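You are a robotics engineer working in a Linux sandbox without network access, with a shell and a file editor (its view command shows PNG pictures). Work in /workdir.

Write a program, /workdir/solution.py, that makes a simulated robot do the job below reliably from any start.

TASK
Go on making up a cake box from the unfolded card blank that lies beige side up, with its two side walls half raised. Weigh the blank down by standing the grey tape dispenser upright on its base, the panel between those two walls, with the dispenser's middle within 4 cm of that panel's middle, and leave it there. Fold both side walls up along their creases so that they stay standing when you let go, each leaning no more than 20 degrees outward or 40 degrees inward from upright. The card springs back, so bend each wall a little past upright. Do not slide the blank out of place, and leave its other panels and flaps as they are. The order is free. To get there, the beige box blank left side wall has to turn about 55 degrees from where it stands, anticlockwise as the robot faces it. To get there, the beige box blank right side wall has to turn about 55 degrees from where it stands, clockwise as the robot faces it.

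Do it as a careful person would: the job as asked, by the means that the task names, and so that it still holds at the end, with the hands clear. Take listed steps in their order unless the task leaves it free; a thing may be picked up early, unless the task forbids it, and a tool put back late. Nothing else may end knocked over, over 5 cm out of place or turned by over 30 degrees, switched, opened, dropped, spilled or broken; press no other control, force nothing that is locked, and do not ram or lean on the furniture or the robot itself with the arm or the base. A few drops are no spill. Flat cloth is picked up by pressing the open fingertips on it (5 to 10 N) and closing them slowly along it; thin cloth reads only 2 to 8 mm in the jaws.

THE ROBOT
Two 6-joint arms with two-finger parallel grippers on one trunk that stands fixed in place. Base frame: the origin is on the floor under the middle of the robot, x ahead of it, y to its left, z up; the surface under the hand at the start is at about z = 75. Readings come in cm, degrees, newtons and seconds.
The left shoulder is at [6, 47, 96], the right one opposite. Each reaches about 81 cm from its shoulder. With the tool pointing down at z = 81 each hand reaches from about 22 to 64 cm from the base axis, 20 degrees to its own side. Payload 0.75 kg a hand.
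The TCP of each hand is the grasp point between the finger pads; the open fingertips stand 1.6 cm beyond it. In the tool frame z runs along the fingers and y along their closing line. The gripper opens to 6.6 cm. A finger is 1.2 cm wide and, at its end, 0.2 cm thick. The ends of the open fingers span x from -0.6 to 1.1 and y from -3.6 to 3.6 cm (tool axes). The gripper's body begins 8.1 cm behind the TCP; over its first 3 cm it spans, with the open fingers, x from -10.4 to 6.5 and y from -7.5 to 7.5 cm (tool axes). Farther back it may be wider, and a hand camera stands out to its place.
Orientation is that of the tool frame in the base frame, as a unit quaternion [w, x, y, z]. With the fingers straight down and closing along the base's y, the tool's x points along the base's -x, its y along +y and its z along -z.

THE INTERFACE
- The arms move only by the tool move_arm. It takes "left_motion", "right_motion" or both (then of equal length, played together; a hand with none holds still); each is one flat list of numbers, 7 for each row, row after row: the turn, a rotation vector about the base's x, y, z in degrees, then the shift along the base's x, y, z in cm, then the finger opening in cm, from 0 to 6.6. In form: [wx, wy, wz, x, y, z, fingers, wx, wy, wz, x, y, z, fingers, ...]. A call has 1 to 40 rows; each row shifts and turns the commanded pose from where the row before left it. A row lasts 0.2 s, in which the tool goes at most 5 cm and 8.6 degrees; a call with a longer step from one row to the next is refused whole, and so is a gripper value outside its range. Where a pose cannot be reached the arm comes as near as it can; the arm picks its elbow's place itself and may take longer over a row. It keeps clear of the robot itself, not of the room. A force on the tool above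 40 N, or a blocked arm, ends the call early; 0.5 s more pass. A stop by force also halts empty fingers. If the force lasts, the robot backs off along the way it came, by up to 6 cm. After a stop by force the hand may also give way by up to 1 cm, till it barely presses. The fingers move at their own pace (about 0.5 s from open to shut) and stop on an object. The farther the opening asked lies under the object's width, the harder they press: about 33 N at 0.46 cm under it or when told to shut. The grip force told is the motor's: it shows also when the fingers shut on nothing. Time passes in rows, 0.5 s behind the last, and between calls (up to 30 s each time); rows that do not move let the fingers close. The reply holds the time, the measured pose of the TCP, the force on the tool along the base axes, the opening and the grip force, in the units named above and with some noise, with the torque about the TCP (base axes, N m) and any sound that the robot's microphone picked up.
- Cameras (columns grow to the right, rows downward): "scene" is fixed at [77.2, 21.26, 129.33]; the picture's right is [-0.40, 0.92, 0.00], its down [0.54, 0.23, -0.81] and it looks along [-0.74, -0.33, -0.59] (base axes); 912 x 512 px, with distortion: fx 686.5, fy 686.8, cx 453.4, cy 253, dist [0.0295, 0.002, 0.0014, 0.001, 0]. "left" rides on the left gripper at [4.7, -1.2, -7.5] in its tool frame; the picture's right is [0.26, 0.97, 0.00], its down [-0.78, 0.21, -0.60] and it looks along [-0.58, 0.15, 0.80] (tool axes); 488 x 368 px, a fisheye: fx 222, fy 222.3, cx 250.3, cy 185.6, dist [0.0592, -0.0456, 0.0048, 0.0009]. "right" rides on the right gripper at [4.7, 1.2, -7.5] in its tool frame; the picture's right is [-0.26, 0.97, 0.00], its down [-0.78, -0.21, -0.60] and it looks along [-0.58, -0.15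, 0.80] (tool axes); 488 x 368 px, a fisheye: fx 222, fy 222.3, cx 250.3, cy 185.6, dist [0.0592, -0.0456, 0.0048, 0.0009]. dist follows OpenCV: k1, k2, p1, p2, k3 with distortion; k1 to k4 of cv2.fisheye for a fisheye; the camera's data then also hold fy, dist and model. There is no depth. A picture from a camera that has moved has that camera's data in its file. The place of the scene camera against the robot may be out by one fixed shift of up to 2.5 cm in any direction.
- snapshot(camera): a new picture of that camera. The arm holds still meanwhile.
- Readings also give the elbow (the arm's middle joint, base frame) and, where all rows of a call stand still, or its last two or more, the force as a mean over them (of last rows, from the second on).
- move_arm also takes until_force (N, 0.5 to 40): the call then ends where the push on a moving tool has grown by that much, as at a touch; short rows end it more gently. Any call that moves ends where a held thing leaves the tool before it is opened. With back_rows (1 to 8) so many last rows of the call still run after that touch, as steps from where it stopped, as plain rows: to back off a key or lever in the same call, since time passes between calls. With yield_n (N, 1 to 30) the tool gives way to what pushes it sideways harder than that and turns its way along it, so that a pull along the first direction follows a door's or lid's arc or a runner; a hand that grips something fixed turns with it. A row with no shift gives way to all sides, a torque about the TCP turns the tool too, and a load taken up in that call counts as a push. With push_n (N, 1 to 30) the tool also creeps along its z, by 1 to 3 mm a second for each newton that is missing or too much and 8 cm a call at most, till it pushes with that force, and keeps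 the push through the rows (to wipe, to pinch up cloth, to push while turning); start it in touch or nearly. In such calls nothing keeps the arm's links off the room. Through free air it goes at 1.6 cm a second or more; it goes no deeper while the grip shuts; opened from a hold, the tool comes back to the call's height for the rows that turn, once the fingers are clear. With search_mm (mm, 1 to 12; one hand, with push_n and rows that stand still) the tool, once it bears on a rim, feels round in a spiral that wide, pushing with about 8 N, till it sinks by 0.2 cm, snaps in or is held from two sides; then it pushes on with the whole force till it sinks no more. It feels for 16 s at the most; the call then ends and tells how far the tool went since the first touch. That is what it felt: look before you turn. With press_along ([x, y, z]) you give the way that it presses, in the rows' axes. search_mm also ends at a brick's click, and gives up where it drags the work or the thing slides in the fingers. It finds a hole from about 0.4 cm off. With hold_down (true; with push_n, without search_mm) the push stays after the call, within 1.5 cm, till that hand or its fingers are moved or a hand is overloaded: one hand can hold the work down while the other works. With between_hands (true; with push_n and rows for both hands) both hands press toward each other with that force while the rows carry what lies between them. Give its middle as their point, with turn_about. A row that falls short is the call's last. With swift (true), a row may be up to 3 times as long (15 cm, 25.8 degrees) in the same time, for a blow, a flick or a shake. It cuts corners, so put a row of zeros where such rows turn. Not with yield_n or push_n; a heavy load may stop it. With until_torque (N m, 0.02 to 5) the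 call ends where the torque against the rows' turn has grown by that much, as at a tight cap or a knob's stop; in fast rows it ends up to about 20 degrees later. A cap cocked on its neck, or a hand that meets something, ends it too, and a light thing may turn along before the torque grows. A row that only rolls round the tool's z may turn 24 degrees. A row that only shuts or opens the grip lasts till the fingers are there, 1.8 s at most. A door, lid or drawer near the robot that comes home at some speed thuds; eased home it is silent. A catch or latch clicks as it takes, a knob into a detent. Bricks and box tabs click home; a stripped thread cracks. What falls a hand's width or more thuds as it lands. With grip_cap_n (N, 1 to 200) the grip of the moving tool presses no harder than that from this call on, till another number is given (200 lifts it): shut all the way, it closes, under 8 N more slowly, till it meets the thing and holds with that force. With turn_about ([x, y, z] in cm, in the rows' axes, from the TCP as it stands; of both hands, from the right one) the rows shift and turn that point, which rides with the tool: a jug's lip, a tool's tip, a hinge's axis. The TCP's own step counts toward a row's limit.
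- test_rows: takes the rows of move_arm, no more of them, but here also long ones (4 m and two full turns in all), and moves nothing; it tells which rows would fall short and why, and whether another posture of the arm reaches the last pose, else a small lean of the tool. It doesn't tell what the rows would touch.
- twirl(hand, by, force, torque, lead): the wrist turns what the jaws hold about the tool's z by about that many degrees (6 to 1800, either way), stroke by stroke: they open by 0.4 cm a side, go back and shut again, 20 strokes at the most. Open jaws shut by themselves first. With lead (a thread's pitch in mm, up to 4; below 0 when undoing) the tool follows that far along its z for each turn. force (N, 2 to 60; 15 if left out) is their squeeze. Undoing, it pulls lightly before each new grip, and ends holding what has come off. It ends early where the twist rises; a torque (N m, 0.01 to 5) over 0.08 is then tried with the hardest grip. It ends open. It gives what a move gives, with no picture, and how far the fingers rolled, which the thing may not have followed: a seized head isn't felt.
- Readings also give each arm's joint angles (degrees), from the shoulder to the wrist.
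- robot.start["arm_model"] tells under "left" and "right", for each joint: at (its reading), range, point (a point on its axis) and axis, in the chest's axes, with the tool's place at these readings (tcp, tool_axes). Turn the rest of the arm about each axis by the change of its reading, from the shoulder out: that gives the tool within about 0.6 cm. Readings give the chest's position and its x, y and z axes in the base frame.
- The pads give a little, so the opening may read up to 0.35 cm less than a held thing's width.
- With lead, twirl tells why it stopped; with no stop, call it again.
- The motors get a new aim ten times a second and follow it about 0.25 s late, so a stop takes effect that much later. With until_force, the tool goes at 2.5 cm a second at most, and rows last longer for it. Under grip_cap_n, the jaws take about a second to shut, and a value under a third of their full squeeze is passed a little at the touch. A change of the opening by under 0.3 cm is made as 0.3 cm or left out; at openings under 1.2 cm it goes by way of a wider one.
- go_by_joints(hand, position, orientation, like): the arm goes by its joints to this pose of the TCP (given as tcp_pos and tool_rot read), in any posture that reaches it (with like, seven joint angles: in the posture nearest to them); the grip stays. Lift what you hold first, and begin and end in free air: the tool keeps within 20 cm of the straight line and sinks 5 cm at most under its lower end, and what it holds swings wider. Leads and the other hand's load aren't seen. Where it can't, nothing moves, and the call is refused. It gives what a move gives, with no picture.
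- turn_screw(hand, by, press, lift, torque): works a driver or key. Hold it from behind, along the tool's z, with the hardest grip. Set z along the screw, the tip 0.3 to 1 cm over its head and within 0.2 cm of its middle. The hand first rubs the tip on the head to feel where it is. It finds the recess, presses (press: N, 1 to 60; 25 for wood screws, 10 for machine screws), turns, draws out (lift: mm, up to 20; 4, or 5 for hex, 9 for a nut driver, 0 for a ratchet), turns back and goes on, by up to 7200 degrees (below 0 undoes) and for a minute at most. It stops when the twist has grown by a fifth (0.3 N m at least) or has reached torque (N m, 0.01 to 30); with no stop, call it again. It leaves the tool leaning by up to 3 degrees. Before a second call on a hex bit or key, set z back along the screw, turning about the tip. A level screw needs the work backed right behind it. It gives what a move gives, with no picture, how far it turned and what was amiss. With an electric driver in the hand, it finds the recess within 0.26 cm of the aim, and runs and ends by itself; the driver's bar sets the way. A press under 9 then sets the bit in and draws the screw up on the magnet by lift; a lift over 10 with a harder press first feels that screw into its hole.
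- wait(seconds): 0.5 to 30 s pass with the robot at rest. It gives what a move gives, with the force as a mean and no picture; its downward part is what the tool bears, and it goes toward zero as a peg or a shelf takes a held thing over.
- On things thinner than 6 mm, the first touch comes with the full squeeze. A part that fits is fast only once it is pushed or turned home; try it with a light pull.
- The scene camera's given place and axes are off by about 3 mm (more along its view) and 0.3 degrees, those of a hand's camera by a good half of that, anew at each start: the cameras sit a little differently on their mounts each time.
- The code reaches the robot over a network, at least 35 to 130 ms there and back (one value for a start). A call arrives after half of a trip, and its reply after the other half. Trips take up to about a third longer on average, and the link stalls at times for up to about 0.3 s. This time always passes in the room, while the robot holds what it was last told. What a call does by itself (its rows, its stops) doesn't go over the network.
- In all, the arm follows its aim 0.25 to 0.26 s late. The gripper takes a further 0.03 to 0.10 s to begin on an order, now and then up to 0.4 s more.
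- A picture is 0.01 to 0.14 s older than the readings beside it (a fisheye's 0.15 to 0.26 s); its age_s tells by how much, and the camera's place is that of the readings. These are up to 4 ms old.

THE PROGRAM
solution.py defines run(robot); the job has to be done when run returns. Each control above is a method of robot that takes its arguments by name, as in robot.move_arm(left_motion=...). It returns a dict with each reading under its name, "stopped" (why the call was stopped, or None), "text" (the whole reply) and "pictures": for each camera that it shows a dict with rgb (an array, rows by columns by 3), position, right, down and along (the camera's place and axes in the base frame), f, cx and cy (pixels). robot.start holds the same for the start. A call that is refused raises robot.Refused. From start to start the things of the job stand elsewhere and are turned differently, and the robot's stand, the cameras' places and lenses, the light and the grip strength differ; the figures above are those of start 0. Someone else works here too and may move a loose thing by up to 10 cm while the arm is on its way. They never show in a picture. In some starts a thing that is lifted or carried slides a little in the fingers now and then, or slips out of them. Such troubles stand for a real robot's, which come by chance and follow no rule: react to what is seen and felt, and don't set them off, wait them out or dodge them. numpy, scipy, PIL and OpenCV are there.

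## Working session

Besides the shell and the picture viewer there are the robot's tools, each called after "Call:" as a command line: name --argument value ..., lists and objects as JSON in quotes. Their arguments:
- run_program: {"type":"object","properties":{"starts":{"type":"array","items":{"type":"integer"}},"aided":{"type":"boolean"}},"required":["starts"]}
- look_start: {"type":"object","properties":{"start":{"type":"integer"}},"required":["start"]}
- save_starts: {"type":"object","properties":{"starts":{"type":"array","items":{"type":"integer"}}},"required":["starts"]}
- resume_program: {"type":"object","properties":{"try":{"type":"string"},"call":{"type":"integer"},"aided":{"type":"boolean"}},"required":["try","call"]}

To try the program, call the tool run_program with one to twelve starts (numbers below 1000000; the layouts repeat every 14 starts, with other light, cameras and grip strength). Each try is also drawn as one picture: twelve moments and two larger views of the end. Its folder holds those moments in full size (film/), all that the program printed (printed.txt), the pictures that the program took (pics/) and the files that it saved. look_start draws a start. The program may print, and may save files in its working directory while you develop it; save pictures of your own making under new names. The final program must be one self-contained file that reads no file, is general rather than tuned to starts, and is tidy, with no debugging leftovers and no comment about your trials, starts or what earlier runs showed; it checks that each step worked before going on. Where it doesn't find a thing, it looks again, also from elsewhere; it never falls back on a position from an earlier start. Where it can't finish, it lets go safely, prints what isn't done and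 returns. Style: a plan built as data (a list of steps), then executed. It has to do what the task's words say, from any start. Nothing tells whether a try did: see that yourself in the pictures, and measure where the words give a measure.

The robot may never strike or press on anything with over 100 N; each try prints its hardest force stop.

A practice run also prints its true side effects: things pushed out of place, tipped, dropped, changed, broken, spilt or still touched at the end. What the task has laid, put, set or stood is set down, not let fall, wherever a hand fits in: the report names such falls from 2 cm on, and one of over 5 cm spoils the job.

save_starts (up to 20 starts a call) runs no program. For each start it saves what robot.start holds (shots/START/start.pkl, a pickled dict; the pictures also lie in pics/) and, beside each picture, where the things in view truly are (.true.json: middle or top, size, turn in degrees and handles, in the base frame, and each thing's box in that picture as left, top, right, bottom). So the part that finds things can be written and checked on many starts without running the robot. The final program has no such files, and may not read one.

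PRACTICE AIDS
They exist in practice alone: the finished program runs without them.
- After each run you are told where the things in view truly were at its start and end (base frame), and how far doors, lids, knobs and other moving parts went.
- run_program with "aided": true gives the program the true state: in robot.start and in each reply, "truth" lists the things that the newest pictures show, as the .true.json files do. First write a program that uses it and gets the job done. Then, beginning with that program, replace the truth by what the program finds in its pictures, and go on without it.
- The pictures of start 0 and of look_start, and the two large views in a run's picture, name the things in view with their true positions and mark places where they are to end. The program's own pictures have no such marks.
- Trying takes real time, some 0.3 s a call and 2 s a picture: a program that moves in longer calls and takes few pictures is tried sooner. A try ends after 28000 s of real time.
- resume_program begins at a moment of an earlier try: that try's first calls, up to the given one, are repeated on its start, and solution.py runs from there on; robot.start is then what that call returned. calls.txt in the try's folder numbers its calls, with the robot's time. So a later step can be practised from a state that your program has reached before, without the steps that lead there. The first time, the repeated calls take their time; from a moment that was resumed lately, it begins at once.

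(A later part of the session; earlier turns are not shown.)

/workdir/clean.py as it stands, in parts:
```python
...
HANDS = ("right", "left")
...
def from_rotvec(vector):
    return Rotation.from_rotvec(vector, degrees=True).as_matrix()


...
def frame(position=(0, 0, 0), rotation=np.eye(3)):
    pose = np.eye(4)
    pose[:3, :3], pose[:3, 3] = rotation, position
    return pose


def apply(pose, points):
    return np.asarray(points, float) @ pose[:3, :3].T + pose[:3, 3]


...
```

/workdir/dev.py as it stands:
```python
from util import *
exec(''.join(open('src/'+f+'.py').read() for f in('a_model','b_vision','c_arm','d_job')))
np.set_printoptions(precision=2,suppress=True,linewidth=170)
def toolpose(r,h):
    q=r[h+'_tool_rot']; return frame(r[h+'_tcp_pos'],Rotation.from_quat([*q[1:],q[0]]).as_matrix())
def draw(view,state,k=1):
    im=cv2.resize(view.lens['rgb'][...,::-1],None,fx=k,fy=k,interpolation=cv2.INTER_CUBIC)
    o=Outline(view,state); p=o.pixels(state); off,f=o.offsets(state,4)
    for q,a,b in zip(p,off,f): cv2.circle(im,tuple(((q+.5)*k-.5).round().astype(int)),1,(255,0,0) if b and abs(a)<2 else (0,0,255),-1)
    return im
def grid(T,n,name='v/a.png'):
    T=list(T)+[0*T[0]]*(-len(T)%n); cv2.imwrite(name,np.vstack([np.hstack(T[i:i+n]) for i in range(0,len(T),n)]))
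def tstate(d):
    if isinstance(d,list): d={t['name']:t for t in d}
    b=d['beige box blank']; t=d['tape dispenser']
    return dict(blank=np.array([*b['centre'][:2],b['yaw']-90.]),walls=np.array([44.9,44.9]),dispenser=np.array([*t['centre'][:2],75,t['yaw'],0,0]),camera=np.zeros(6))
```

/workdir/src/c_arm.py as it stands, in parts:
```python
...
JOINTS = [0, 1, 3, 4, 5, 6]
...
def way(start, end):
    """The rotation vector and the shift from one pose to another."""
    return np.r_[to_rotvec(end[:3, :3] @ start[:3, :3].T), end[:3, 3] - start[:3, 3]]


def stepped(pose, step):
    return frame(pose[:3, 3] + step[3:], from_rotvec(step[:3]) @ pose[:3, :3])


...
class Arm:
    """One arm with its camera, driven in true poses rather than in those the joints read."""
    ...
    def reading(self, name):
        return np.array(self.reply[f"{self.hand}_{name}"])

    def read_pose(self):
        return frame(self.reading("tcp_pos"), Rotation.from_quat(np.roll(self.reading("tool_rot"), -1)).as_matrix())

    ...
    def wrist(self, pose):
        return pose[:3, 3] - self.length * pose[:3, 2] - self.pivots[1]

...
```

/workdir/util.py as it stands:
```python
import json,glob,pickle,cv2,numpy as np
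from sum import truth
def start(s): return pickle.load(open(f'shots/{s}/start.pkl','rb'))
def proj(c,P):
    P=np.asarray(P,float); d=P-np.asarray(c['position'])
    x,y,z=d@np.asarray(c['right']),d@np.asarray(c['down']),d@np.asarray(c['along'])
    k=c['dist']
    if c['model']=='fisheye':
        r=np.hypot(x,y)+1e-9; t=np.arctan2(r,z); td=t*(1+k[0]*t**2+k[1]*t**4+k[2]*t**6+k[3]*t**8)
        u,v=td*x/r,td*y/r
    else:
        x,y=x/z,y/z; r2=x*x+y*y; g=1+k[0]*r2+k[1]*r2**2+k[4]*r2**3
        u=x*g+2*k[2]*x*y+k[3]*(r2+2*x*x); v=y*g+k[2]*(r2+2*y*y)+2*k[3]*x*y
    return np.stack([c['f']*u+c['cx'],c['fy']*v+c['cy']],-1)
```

```bash
cd /workdir && cat runs/007_start1/out.txt | cut -c1-200
```

```text
1    true [35.1, -17.0, 78.6] -175.0 0
1 survey {'walls': array([45., 45.]), 'blank': array([39.12, 17.65, -0.19]), 'dispenser': array([  36.01,  -17.47,   75.01, -175.41,   -0.01,    0.01])}
2    mv l 6.4 [38.96, 32.57, 89.39] F14 -1.0 w 6.59  
3    true [35.1, -17.0, 78.6] -175.0 0
4    mv l 8.4 [36.61, 31.61, 88.33] F5 4.7 w 6.59  
5    mv l 10.2 [41.15, 33.8, 90.88] F6 -6.4 w 6.59  
6    true [35.1, -17.0, 78.6] -175.0 0
7    true [35.1, -17.0, 78.6] -175.0 0
7 survey {'walls': array([45., 45.]), 'blank': array([39.07, 17.67, -0.18]), 'dispenser': array([  35.97,  -17.45,   75.01, -175.43,   -0.02,   -0.  ])}
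8    mv l 13.5 [39.27, 32.68, 90.3] F5 3.4 w 6.59  
9    true [35.1, -17.0, 78.6] -175.0 0
10    mv l 15.6 [36.7, 31.53, 88.27] F6 5.1 w 6.59  
11    mv l 17.4 [41.15, 33.86, 90.95] F7 -6.7 w 6.59  
12    true [35.1, -17.0, 78.6] -175.0 0
13    true [35.1, -17.0, 78.6] -175.0 0
13 survey {'walls': array([45., 45.]), 'blank': array([39.04, 17.7 , -0.18]), 'dispenser': array([  35.95,  -17.42,   75.01, -175.4 ,   -0.02,    0.02])}
14    mv l 20.8 [39.26, 32.8, 90.27] F5 4.6 w 6.59  
15    true [35.1, -17.0, 78.6] -175.0 0
16    mv l 22.9 [36.65, 31.56, 88.34] F4 3.4 w 6.59  
17    mv l 24.7 [41.12, 33.85, 90.97] F6 -5.8 w 6.59  
18    true [35.1, -17.0, 78.6] -175.0 0
18 cal ('left',) [-0.09 -0.06  0.3 ] [ 4.32 -0.49 -1.46  0.08 -0.05 -0.35] [38.3  18.17 -0.16] slack [0.18 2.   0.31 0.48 0.8  0.  ]
19    mv r 29.4 [37.96, 2.92, 90.27] F35 -5.3 w 6.59  
20    true [35.1, -17.0, 78.6] -175.0 0
21    mv r 31.9 [35.28, 3.2, 87.72] F7 5.4 w 6.59  
22    mv r 33.8 [41.08, 2.59, 90.76] F14 -4.2 w 6.59  
23    true [35.1, -17.0, 78.6] -175.0 0
23 cal ('right',) [-0.16 -0.18  0.16] [ 1.14 -0.96 -1.13 -0.06  0.38  0.29] [38.36 17.79 -0.15] slack [0.21 3.25 0.   0.47 1.23 0.  ]
24    mv l 40.8 [36.03, 43.95, 96.87] F13 -0.6 w 6.59  
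24 pick_up ('right', array([  0. ,   0. ,   2.6, 180. ,   0. , 180. ]))
25    mv r 46.0 [35.31, -17.75, 87.47] F8 6.3 w 6.59  
26    true [35.1, -17.0, 78.6] -175.0 0
26  look r [ 1.21 -1.85 -0.52 -0.32  0.31  0.15] [(33, 0.92), (19, 0.83), (2, 1.0), (57, 1.0)] rel [ 0.22  0.35 12.57]
27    mv r 48.3 [34.99, -17.63, 81.58] F7 6.2 w 6.59  
28    true [35.1, -17.0, 78.6] -175.0 0
28  look r [ 1.1  -0.37 -0.45 -0.12  0.37 -0.04] [(15, 1.0), (8, 0.67), (0, 0.0), (43, 0.88)] rel [0.25 0.19 6.52]
29    mv r 50.3 [35.67, -17.24, 82.92] F19 -5.0 w 6.59  
30    true [35.1, -17.0, 78.6] -175.0 0
30  look r [ 1.63 -2.1  -0.12 -0.3   0.42  0.05] [(10, 0.91), (18, 0.86), (0, 0.0), (54, 0.98)] rel [-0.21 -0.16  7.91]
31    mv r 52.4 [34.62, -18.02, 81.31] F19 6.9 w 6.59  
32    true [35.1, -17.0, 78.6] -175.0 0
32  look r [ 1.32 -1.12 -0.37 -0.25  0.47 -0.11] [(17, 0.94), (10, 0.83), (0, 0.0), (45, 0.92)] rel [0.86 0.53 6.17]
33    mv r 54.5 [35.98, -17.09, 82.6] F8 -6.3 w 6.59  
34    true [35.1, -17.0, 78.6] -175.0 0
34  look r [ 1.43 -2.16 -0.04 -0.29  0.53 -0.01] [(9, 1.0), (19, 1.0), (0, 0.0), (54, 1.0)] rel [-0.55 -0.24  7.58]
35    mv r 56.5 [34.94, -17.74, 81.37] F14 2.2 w 6.59  
36    true [35.1, -17.0, 78.6] -175.0 0
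36  look r [ 1.32 -1.46 -0.27 -0.27  0.55 -0.11] [(12, 0.8), (10, 0.71), (0, 0.0), (42, 0.86)] rel [0.59 0.26 6.2 ]
37    mv r 58.4 [35.97, -17.09, 82.88] F8 -7.8 w 6.59  
38    true [35.1, -17.0, 78.6] -175.0 0
38  look r [ 1.4  -1.86 -0.04 -0.29  0.61 -0.  ] [(11, 1.0), (18, 0.86), (0, 0.0), (53, 0.98)] rel [-0.52 -0.27  7.83]
39    mv r 60.6 [36.04, -17.14, 89.0] F10 -10.2 w 6.59  
40    true [35.1, -17.0, 78.6] -175.0 0
40 survey {'walls': array([45., 45.]), 'blank': array([38.38, 17.81, -0.17]), 'dispenser': array([ 35.3 , -17.28,  75.01, 184.54,  -0.02,  -0.  ])}
40 pick_up ('right', array([  0. ,   0. ,   2.6, 180. ,   0. , 180. ]))
41    mv r 66.6 [35.53, -17.83, 87.84] F7 6.2 w 6.59  
42    true [35.1, -17.0, 78.6] -175.0 0
42  look r [ 1.37 -2.43 -0.55 -0.39  0.3   0.1 ] [(32, 0.8), (20, 0.8), (3, 1.0), (57, 1.0)] rel [ 0.09  0.42 12.92]
43    mv r 68.7 [35.82, -17.1, 83.86] F8 5.9 w 6.59  
44    true [35.1, -17.0, 78.6] -175.0 0
44  look r [ 1.54 -2.7  -0.54 -0.38  0.33  0.07] [(19, 0.95), (15, 0.65), (2, 1.0), (55, 1.0)] rel [-0.36 -0.27  8.91]
45    mv r 70.4 [35.49, -17.46, 82.09] F8 6.3 w 6.59  
46    true [35.1, -17.0, 78.6] -175.0 0
46  look r [ 1.34 -1.32 -0.69 -0.25  0.41 -0.03] [(14, 1.0), (9, 0.56), (0, 0.0), (51, 0.96)] rel [-0.1   0.06  7.04]
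47    mv r 72.5 [35.36, -17.39, 79.41] F7 6.0 w 6.59  
48    mv r 74.1 [35.39, -17.42, 77.71] F8 5.7 w 6.59  
49    mv r 75.7 [35.4, -17.46, 77.69] F9 9.1 w 5.77  
49 carry ('right', array([ 28.32,  -2.16,  75.  , 164.83,   0.  ,   0.  ]))
50    mv r 77.1 [34.91, -17.94, 79.39] F18 -17.5 w 5.77  
51    mv r 78.5 [35.39, -17.44, 81.64] F17 -16.5 w 5.77  
52    mv r 80.2 [32.99, -12.77, 81.04] F20 -3.0 w 5.77  
53    mv r 81.8 [30.9, -7.42, 81.62] F22 -3.4 w 5.77  
54    mv r 83.4 [28.66, -2.67, 81.58] F23 -3.9 w 5.77  
54 set_down ('right', array([ 28.32,  -2.16,  75.  , 164.83,   0.  ,   0.  ]))
55    true [28.2, -2.1, 82.6] 165.0 0
55  hold [ 1.42 -1.9  -1.42 -0.5   0.36  0.19] [ 28.36  -2.56  79.18 164.39   0.76   1.32] tcp in disp [ 0.21 -0.1   2.55] [ 0.01 -0.03 -1.  ]
56    mv r 84.9 [28.97, -1.59, 80.62] F6 -1.3 w 5.77  
57    true [28.5, -1.0, 81.7] 165.0 3
57  hold [ 1.   -1.4  -1.09 -0.46  0.41  0.23] [ 28.93  -1.39  78.27 164.59   1.05  -1.06] tcp in disp [ 0.37 -0.11  2.56] [ 0.02 -0.03 -1.  ]
58    mv r 86.7 [28.52, -2.33, 78.59] F4 -0.1 w 5.77  
59    mv r 87.4 [28.54, -2.34, 78.21] F5 1.7 w 5.77  
60    mv r 88.2 [28.53, -2.32, 77.87] F5 1.6 w 5.77  
61    mv r 89.0 [28.54, -2.28, 77.76] F4 3.0 w 5.77  
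62    mv r 89.8 [28.55, -2.28, 77.7] F11 10.6 w 5.77  
62 touch [ 28.43  -2.05  75.36 164.69  -0.11  -0.53]
63    mv r 92.0 [28.55, -2.27, 77.68] F6 0.6 w 6.59  
64    mv r 94.5 [28.54, -2.37, 81.44] F10 -9.2 w 6.59  
65    mv r 96.5 [28.76, -2.0, 88.81] F9 -8.7 w 6.59  
66    true [28.1, -1.6, 78.6] 165.0 0
66  look r [ 1.33 -1.18 -0.95 -0.42  0.42  0.16] [(54, 0.96), (29, 0.94), (33, 0.97), (57, 1.0)] rel [-0.11 -0.17 13.95]
67    mv r 105.8 [36.16, -44.41, 96.73] F10 -9.4 w 6.59  
67 pick_up ('left', array([  0. ,   0. ,   2.6, 180. ,   0. , 180. ]))
68    mv l 113.0 [27.96, -1.26, 86.99] F5 4.0 w 6.59  
69    true [28.1, -1.6, 78.6] 165.0 0
69  look l [ 1.88 -4.26 -0.26  0.1  -0.32 -0.15] [(28, 1.0), (20, 1.0), (0, 0.0), (52, 0.91)] rel [ 0.18 -0.16 11.85]
70    mv l 115.0 [27.67, -1.08, 83.91] F20 0.5 w 6.59  
71    true [28.1, -1.6, 78.6] 165.0 0
71  look l [ 2.44 -4.73 -0.57  0.05 -0.37 -0.23] [(27, 0.96), (16, 1.0), (0, 0.0), (49, 0.96)] rel [ 0.56 -0.29  8.72]
72    mv l 116.8 [28.26, -1.8, 82.39] F7 4.4 w 6.59  
73    true [28.1, -1.6, 78.6] 165.0 0
73  look l [ 2.11 -4.28 -0.58  0.11 -0.35 -0.25] [(18, 1.0), (7, 1.0), (0, 0.0), (40, 0.93)] rel [-0.2   0.28  7.19]
74    mv l 118.3 [28.37, -1.49, 82.07] F9 3.4 w 6.59  
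75    true [28.1, -1.6, 78.6] 165.0 0
75  look l [ 2.54 -4.26 -0.73  0.11 -0.42 -0.24] [(18, 1.0), (8, 1.0), (0, 0.0), (52, 0.98)] rel [-0.24 -0.06  6.86]
76    mv l 120.4 [28.05, -1.6, 80.01] F6 4.8 w 6.59  
77    mv l 122.0 [28.03, -1.51, 77.74] F5 4.7 w 6.59  
78    mv l 123.5 [28.04, -1.47, 77.72] F18 4.4 w 5.77  
78 carry ('left', array([40.38, 17.8 , 75.08, -0.17,  0.  ,  0.  ]))
79    mv l 125.1 [27.74, -0.74, 78.03] F15 -14.9 w 5.77  
80    mv l 126.8 [28.34, -2.0, 85.18] F16 -13.4 w 5.77  
81    mv l 128.6 [29.66, 0.62, 85.66] F28 -9.7 w 5.77  
82    mv l 130.4 [31.09, 3.33, 85.56] F26 -9.6 w 5.77  
83    mv l 132.2 [32.57, 5.97, 85.41] F26 -9.8 w 5.77  
84    mv l 133.9 [34.15, 8.32, 85.44] F20 -10.8 w 5.77  
85    mv l 135.7 [35.78, 10.74, 85.37] F20 -13.6 w 5.77  
86    mv l 137.5 [37.3, 13.27, 85.39] F20 -12.7 w 5.77  
87    mv l 139.2 [38.92, 15.75, 85.41] F23 -11.9 w 5.77  
88    mv l 141.0 [40.28, 18.2, 85.42] F22 -10.5 w 5.77  
88 set_down ('left', array([40.38, 17.8 , 75.08, -0.17,  0.  ,  0.  ]))
89    true [40.5, 18.2, 86.2] 0.0 2
89  hold [ 3.39 -2.33 -1.46  0.42 -0.21 -0.34] [40.64 18.03 82.4  -0.23 -1.83 -0.29] tcp in disp [ 0.15 -0.06  2.71] [-0.03  0.02 -1.  ]
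90    mv l 143.2 [40.06, 18.0, 81.6] F2 0.1 w 5.77  
91    true [40.2, 18.0, 82.4] -1.0 3
91  hold [ 3.55 -2.12 -1.78  0.43 -0.34 -0.36] [39.8  17.82 78.76 -0.71  2.33  1.26] tcp in disp [ 0.57 -0.08  2.53] [ 0.01 -0.01 -1.  ]
92    mv l 144.9 [40.51, 17.96, 78.95] F3 -0.6 w 5.77  
93    mv l 145.8 [40.47, 18.02, 78.54] F3 0.5 w 5.77  
94    mv l 146.6 [40.5, 18.08, 78.18] F1 0.7 w 5.77  
95    mv l 147.3 [40.54, 18.07, 78.02] F3 3.1 w 5.77  
96    mv l 148.1 [40.58, 18.05, 77.92] F10 9.3 w 5.77  
97    mv l 148.9 [40.6, 18.05, 77.89] F14 13.5 w 5.77  
97 touch [40.46 17.8  75.   -0.16  0.04 -0.05]
98    mv l 150.4 [40.62, 18.02, 77.53] F6 4.7 w 6.59  
99    mv l 152.8 [40.59, 18.22, 80.85] F9 -8.5 w 6.59  
100    mv l 154.8 [40.88, 17.95, 89.34] F9 -8.6 w 6.59  
101    true [40.5, 17.8, 78.7] 0.0 0
101  look l [ 3.7  -2.48 -1.05  0.38 -0.16 -0.4 ] [(131, 1.0), (18, 1.0), (33, 1.0), (104, 0.86)] rel [ 0.68  0.16 13.94]
102    mv r 159.4 [38.59, 1.05, 89.17] F24 -1.0 w 6.59  
103    true [40.5, 17.8, 78.7] 0.0 0
103  look r [ 1.21 -1.05 -1.32 -0.1   0.43  0.25] [(133, 0.98), (22, 1.0), (33, 0.97), (53, 0.93)] rel [ -2.41 -16.26  14.34]
103 wall ('right',) 44.3
103 push_wall ('right', np.float64(44.25045589511665), 113.0)
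104    mv r 161.1 [38.02, 0.41, 81.71] F22 -5.4 w 6.59  
105    true [40.5, 17.8, 78.7] 0.0 0
105  look r [ 0.83 -1.15 -1.64  0.1   0.23  0.2 ] [(54, 0.98), (1, 1.0), (14, 0.82), (52, 0.81)] rel [ -2.99 -16.86   6.85]
106    mv r 163.0 [38.59, 1.66, 80.69] F7 4.9 w 6.59  
107    mv r 164.8 [37.64, 4.76, 77.74] F23 4.7 w 6.59  
108    mv r 168.7 [38.38, 8.56, 80.62] F29 3.5 w 6.59  
109    mv r 170.7 [39.21, 9.55, 80.2] F18 -1.7 w 6.59 stopped in row 8 (right hand): the force on the tool passed its limit at 40 N (the readings are from after the stop) (hand on the other arm); the 
110    mv r 173.1 [39.44, 8.73, 83.09] F12 2.1 w 6.59 stopped in row 9 (right hand): the arm was blocked (hand on the other arm); the commanded pose is now the measured one 
111    mv r 174.8 [38.97, 7.84, 84.41] F35 -17.7 w 6.59  
112    true [40.5, 17.8, 78.7] 0.0 0
113    mv r 177.7 [39.09, 7.85, 85.25] F16 3.1 w 6.59 stopped in row 3 (right hand): the force on the tool passed its limit at 40 N (the readings are from after the stop) (hand on the other arm); the 
114    mv r 179.1 [38.83, 7.31, 85.76] F21 3.4 w 6.59 stopped in row 4 (right hand): the force on the tool passed its limit at 40 N (the readings are from after the stop) (hand on the other arm); the 
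```

View /workdir/runs/007_start1/film.png

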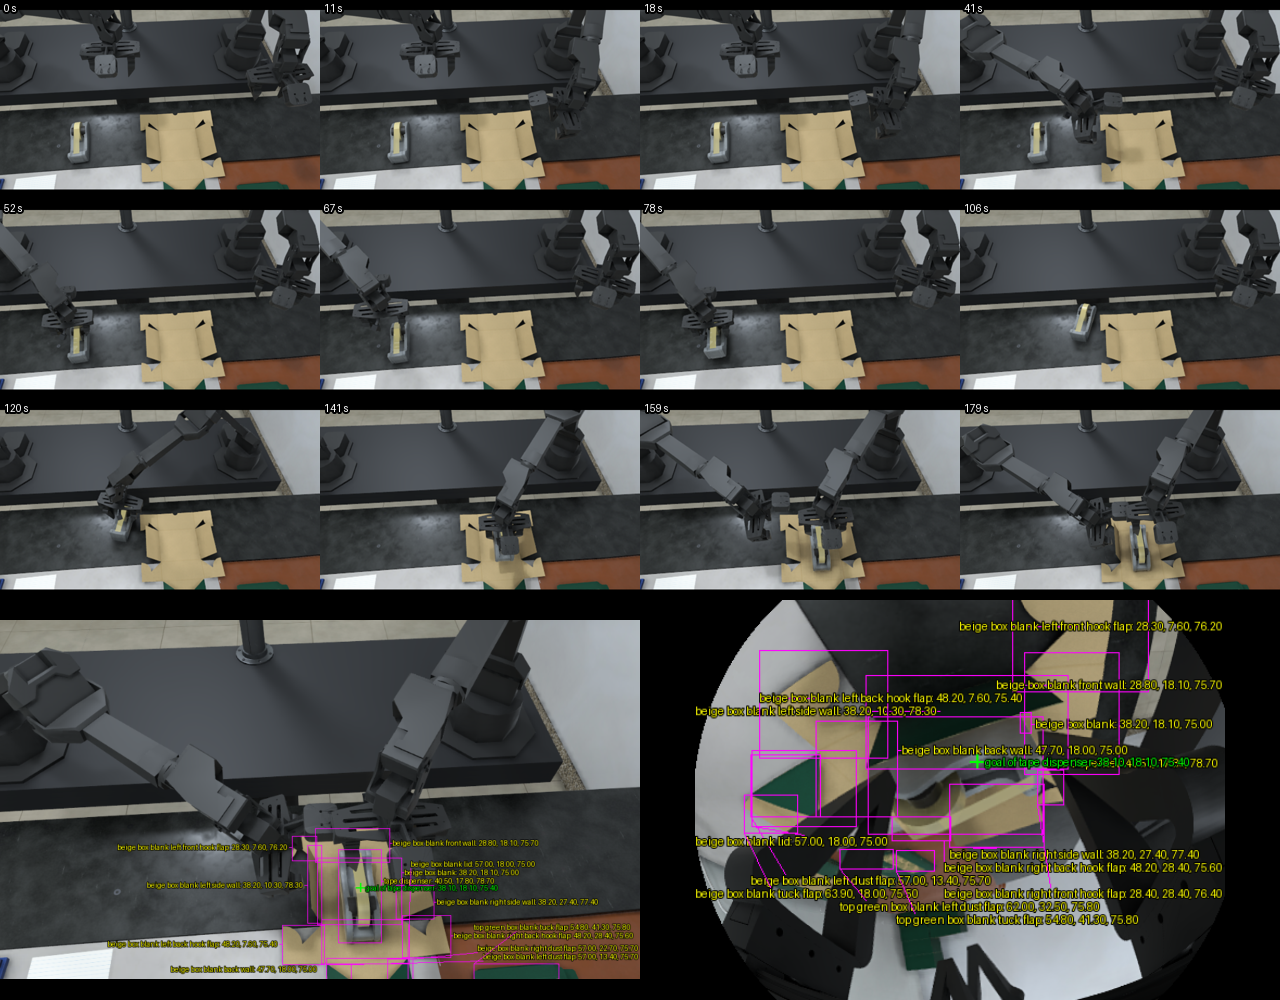

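```bash
cd /workdir && cat > lag.py <<'E'
from dev import *
import types,sys
def fk(a,q):
    moved=np.eye(4); turned=np.array(q)-a.model['at']; ax=[];pv=[]
    for i in JOINTS:
        axis, pivot = moved[:3, :3] @ a.model["axis"][i], apply(moved, a.pivots[i]); ax.append(axis); pv.append(pivot)
        moved = frame(pivot, from_rotvec(turned[i] * axis)) @ frame(-pivot) @ moved
    P=moved@frame(np.add(a.model['tcp'],a.robot.start['chest position']),Rotation.from_matrix(np.array(a.model['tool_axes']).T).as_matrix())
    J=np.column_stack([np.r_[x,np.radians(np.cross(x,P[:3,3]-p))] for x,p in zip(ax,pv)])
    return P,J
def ik(a,P,q):
    q=np.array(q,float)
    for _ in range(6):
        Q,J=fk(a,q); q[JOINTS]+=np.linalg.solve(J,way(Q,P))
    return q
def table(run):
    L=pickle.load(open(run+'/log.pkl','rb')); rb=types.SimpleNamespace(start=L[0][2]); A={h:Arm(rb,h) for h in HANDS}; out=[]
    for i,(n,k,r) in enumerate(L):
        if n!='move_arm': continue
        h='left' if 'left_motion' in k else 'right'; a=A[h]; q0=a.reading('joint angles'); qc=[ik(a,a.command,q0)]
        for row in np.reshape(k[h+'_motion'],(-1,7)):
            a.command=stepped(a.command,row[:6]); qc.append(ik(a,a.command,qc[-1]))
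        a.reply=r; a.read=a.read_pose(); q=ik(a,a.read,a.reading('joint angles'))
        if r['stopped']: a.command=a.read; continue
        out.append((i,h,np.linalg.norm(a.wrist(a.read)),q0[JOINTS],q[JOINTS],np.array(qc)[:,JOINTS],r[h+'_gripper_width']))
    return out
if __name__=='__main__':
    np.set_printoptions(formatter={'float':lambda x:'%5.1f'%x})
    for i,h,span,q0,q,qc,w in table(sys.argv[1]):
        print('%3d'%i,h[0],'%.0f'%span,'L' if w<6 else ' ','dq',q-q0,'lag',' '.join('%5.2f'%x for x in qc[-1]-q))
E
python3 lag.py runs/007_start1
```

```text
  2 l 38   dq [  7.2  13.9   7.5  12.3 -23.0 -89.5] lag  0.33 -1.13  0.14 -0.79 -0.61  0.84
  4 l 37   dq [  1.7   0.6   2.0   2.1   1.6   1.7] lag  0.65  0.52  0.11 -0.51 -0.40  0.91
  5 l 38   dq [ -4.0  -1.7  -3.6  -3.0  -3.3  -4.6] lag  0.53 -1.48 -0.44 -1.36 -1.19  1.33
  8 l 38   dq [  2.0  -0.1   1.3   0.8   1.8   3.0] lag  0.51  0.13  0.43 -0.50 -0.59  0.58
 10 l 37   dq [  1.8   2.1   2.1   2.5   1.5   1.1] lag  0.72  0.38  0.28 -0.76 -0.38  1.24
 11 l 38   dq [ -3.7  -2.2  -3.3  -3.9  -3.2  -3.8] lag  0.44 -1.58 -0.26 -1.04 -1.16  1.12
 14 l 38   dq [  1.6   0.0   1.5   1.6   1.5   2.0] lag  0.84  0.15  0.29 -0.92 -0.48  1.24
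 16 l 37   dq [  2.2   2.1   1.7   1.9   1.8   2.2] lag  0.61  0.50  0.29 -0.53 -0.49  0.65
 17 l 38   dq [ -3.7  -2.0  -3.5  -3.7  -3.1  -4.1] lag  0.42 -1.68 -0.07 -1.11 -1.40  1.12
 19 r 59   dq [ -8.2  15.5  -2.2   6.8 -20.8 -98.6] lag  0.34 -0.07  0.70 -1.15 -2.06  0.29
 21 r 58   dq [  1.6   2.2   0.8   2.1   1.8   1.7] lag  0.73  0.30  1.07 -1.09 -1.69  0.52
 22 r 59   dq [ -3.8  -0.8  -4.1  -3.4  -3.3  -4.0] lag  0.50 -3.12  1.77 -1.66 -2.94  0.56
 24 l 37   dq [-13.5 -13.3   3.2  -5.3  16.7  52.9] lag  0.37 -0.99  0.04 -0.89  0.16  1.04
 25 r 44   dq [ -7.7 -30.9  60.6  -6.2 -16.6 -102.5] lag -0.24  0.28  2.05  0.54 -3.88 -0.51
 27 r 43   dq [ -0.2   7.2   1.3   1.5  -6.1  -0.4] lag -0.39  0.63  1.41  0.87 -3.50 -0.78
 29 r 43   dq [  0.3  -3.4   2.5  -1.5  -4.7   1.0] lag  0.09 -1.72  1.91  0.32 -3.91 -0.31
 31 r 43   dq [ -0.2   2.4  -0.2   1.3   2.5  -0.8] lag -0.30  1.06  0.69  0.62 -3.13 -0.64
 33 r 43   dq [  0.1  -1.6  -0.3  -1.3  -2.8   0.4] lag -0.09 -1.60  0.95  0.71 -3.61 -0.69
 35 r 43   dq [ -0.2   1.9  -0.2   1.6   2.5  -0.5] lag -0.32  0.74  0.61  0.87 -2.98 -0.89
 37 r 43   dq [ -0.0  -1.9  -0.3  -0.9  -1.6  -0.4] lag -0.26 -1.62  0.90  0.59 -3.91 -0.65
 39 r 45   dq [ -0.1  -5.6  -4.3  -0.3  10.5  -0.1] lag -0.24 -1.91  1.19  0.73 -3.33 -0.36
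 41 r 44   dq [ -0.1   1.2   0.7  -0.2   0.8   0.9] lag -0.39  0.37  2.05  0.63 -3.73 -0.45
 43 r 43   dq [ -0.3   3.9   2.4   1.7  -8.4  -1.0] lag -0.25  0.57  1.58  0.79 -3.44 -0.70
 45 r 43   dq [  0.2   2.0   0.7  -0.4  -1.1  -0.2] lag -0.02  0.66  1.54  0.46 -3.70 -0.78
 47 r 43   dq [  0.7   2.6   1.8  -1.3  -5.5   1.4] lag -0.23  0.65  1.60  0.91 -4.06 -0.91
 48 r 42   dq [ -0.4   1.9   0.7   0.9  -3.1  -0.7] lag -0.27  0.92  1.33  0.87 -3.85 -0.71
 49 r 42 L dq [ -0.1  -0.0   0.1   0.0  -0.0  -0.1] lag -0.22  0.92  1.27  0.87 -3.80 -0.66
 50 r 42 L dq [  0.0  -2.2  -0.1  -0.2   4.1   0.1] lag -0.24 -2.52  0.75  0.86 -3.53 -0.62
 51 r 43 L dq [  0.0  -2.5  -1.0  -0.0   1.9  -0.0] lag -0.23 -2.43  0.58  0.76 -3.50 -0.53
 52 r 45 L dq [  6.6   3.8  -5.5   0.0   2.4  13.0] lag  0.08 -0.01  0.33  0.45 -3.26 -0.08
 53 r 48 L dq [  6.1   3.9  -8.5  -0.0   3.9  12.8] lag  0.11 -0.30  0.73  0.01 -3.49  0.22
 54 r 51 L dq [  5.0   5.4  -9.9   0.1   4.6  11.5] lag  0.34 -0.47  0.82 -0.42 -3.68  0.65
 56 r 51 L dq [ -0.0   1.1   0.0   0.9  -3.9  -0.5] lag -0.02 -0.58  1.62 -0.12 -3.86 -0.10
 58 r 50 L dq [ -0.3   1.3   2.1   1.1  -2.2  -1.2] lag  0.09 -0.23  1.48 -0.09 -3.85  0.00
 59 r 50 L dq [ -0.0   0.4   0.1  -0.0  -0.4   0.0] lag  0.12 -0.25  1.46 -0.09 -3.81 -0.09
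 60 r 50 L dq [ -0.0   0.3  -0.0   0.0  -0.4   0.0] lag  0.09 -0.26  1.50 -0.09 -3.84 -0.11
 61 r 50 L dq [ -0.0   0.2  -0.0   0.1  -0.1  -0.0] lag  0.10  0.01  1.52 -0.13 -4.02 -0.09
 62 r 50 L dq [ -0.1   0.0   0.2   0.1  -0.3  -0.2] lag  0.14  0.45  1.30 -0.22 -4.04 -0.00
 63 r 50   dq [ -0.1  -0.0   0.1   0.1  -0.2  -0.2] lag  0.15  0.48  1.20 -0.28 -3.86  0.04
 64 r 50   dq [ -0.0  -3.8  -0.9  -0.4   5.1  -0.3] lag  0.08 -2.34  0.95 -0.40 -3.20  0.42
 65 r 52   dq [ -0.0  -5.0  -6.0  -0.2  11.2   0.4] lag  0.11 -2.77  1.72 -0.39 -3.54  0.48
 67 r 38   dq [-57.4 -39.1  41.0  -2.4   1.9  78.1] lag  0.75 -1.02  0.84 -1.31 -2.02  1.56
 68 l 53   dq [ 62.1  46.3 -48.5  -2.7  -1.1 -102.1] lag  0.20 -0.08  0.25 -0.44 -1.66  0.10
 70 l 54   dq [ -0.6   4.1  -1.4   2.4   0.7  -2.1] lag -0.09  0.09 -0.78 -0.26 -0.98 -0.02
 72 l 54   dq [ -0.3   1.8  -0.1   0.3  -3.4  -0.9] lag -0.11 -0.16  0.25 -0.23 -1.80 -0.06
 74 l 54   dq [  0.0   0.1   0.5  -0.8  -0.2   0.3] lag  0.22 -0.59  0.60 -0.54 -1.73  0.25
 76 l 53   dq [  0.1   1.4   1.8   0.8  -3.8  -0.5] lag  0.18 -0.16  0.61 -0.25 -1.93  0.43
 77 l 53   dq [  0.0   2.1   0.8  -0.1  -2.8   0.3] lag  0.06  0.04 -0.01 -0.32 -1.30  0.19
 78 l 53 L dq [ -0.0   0.2  -0.2  -0.1   0.2   0.1] lag  0.10 -0.03  0.07 -0.34 -1.48  0.10
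 79 l 53 L dq [ -0.0  -0.1  -0.4  -0.2   2.9  -0.3] lag  0.14 -3.52 -0.87 -0.71 -0.94  0.70
 80 l 54 L dq [  0.0  -4.8  -5.5  -0.3   8.0   1.4] lag  0.11 -3.76 -0.28 -0.50 -1.38  0.42
 81 l 52 L dq [ -1.8  -5.9   9.9  -1.9  -6.5  23.0] lag  0.19 -3.57  0.26 -1.01 -1.63  1.05
 82 l 50 L dq [ -2.9  -2.8   5.3   0.0  -1.9  22.1] lag  0.30 -3.10 -0.23 -1.00 -0.82  0.97
 83 l 49 L dq [ -3.1  -1.9   3.8  -0.0  -0.9  20.7] lag  0.23 -2.67 -0.85 -0.86 -0.27  0.93
 84 l 48 L dq [ -3.2  -1.7   3.0   0.3  -1.0  20.9] lag  0.16 -2.38 -1.13 -0.80  0.08  0.84
 85 l 47 L dq [ -3.6  -1.4   2.5   0.5  -0.9  20.5] lag  0.17 -2.33 -1.14 -0.82  0.36  0.89
 86 l 47 L dq [ -3.3  -1.4   2.3  -0.5  -0.8  21.5] lag -0.12 -2.06 -1.47 -0.01  0.88 -0.08
 87 l 46 L dq [ -4.1  -0.8   1.3   0.9  -0.1  19.5] lag -0.06 -2.04 -1.33  0.07  0.82  0.02
 88 l 46 L dq [ -3.4  -0.7   1.2  -0.1   0.1  20.8] lag -0.23 -1.97 -1.26  0.35  0.48 -0.05
 90 l 45 L dq [ -0.0   4.4   0.9   1.3  -4.3  -0.6] lag -0.27  0.81 -1.65  0.46  0.76 -0.39
 92 l 45 L dq [ -0.2   2.4   1.9  -0.1  -6.6   0.0] lag -0.37  0.54 -1.21  0.52  0.28 -0.58
 93 l 45 L dq [  0.1   0.4   0.2  -0.1  -0.6   0.1] lag -0.38  0.53 -1.34  0.63  0.36 -0.78
 94 l 45 L dq [ -0.0   0.4   0.1  -0.0  -0.5   0.0] lag -0.30  0.54 -1.38  0.63  0.39 -0.70
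 95 l 45 L dq [ -0.0   0.2   0.1  -0.1  -0.4   0.0] lag -0.31  0.75 -1.33  0.75  0.23 -0.80
 96 l 45 L dq [ -0.1   0.2  -0.1   0.0  -0.1  -0.1] lag -0.26  1.03 -1.25  0.65 -0.06 -0.72
 97 l 45 L dq [  0.0   0.1   0.0   0.1  -0.1  -0.2] lag -0.23  1.48 -1.34  0.65 -0.26 -0.72
 98 l 45   dq [ -0.0   0.5  -0.1   0.3  -0.4  -0.3] lag -0.21  1.02 -1.35  0.48  0.27 -0.54
 99 l 45   dq [ -0.0  -3.9  -0.7  -0.8   5.2   0.4] lag -0.20 -0.90 -2.06  0.51  0.92 -0.38
100 l 47   dq [ -0.0  -7.4  -5.9  -0.5  13.2   1.1] lag -0.20 -0.86 -1.92  0.37  0.81 -0.24
102 r 55   dq [ 46.2  47.3 -54.2  15.3  -7.8 -17.7] lag  0.66 -0.20  1.06 -1.36 -2.84  0.56
104 r 50   dq [ -3.3  -0.3  20.4  22.2 -24.2 -23.6] lag  0.54 -1.69  1.05 -0.07 -2.98 -0.24
106 r 49   dq [  0.8   1.1   1.7   5.5  -7.6  -6.6] lag  0.78  0.83  0.51  0.17 -2.70 -0.44
107 r 52   dq [  2.7   7.9 -10.3  -5.0   3.9   7.4] lag  0.79  0.62 -0.53 -1.18 -2.04  1.26
108 r 55   dq [  2.2   3.3 -12.7  -7.1   5.4  11.3] lag  0.90  0.34 -0.39 -1.41 -2.10  1.28
111 r 59   dq [ -0.0   0.3  -4.2  -2.0   7.8   3.6] lag  0.07 -3.33 -0.94  0.33 -0.31  0.00
```

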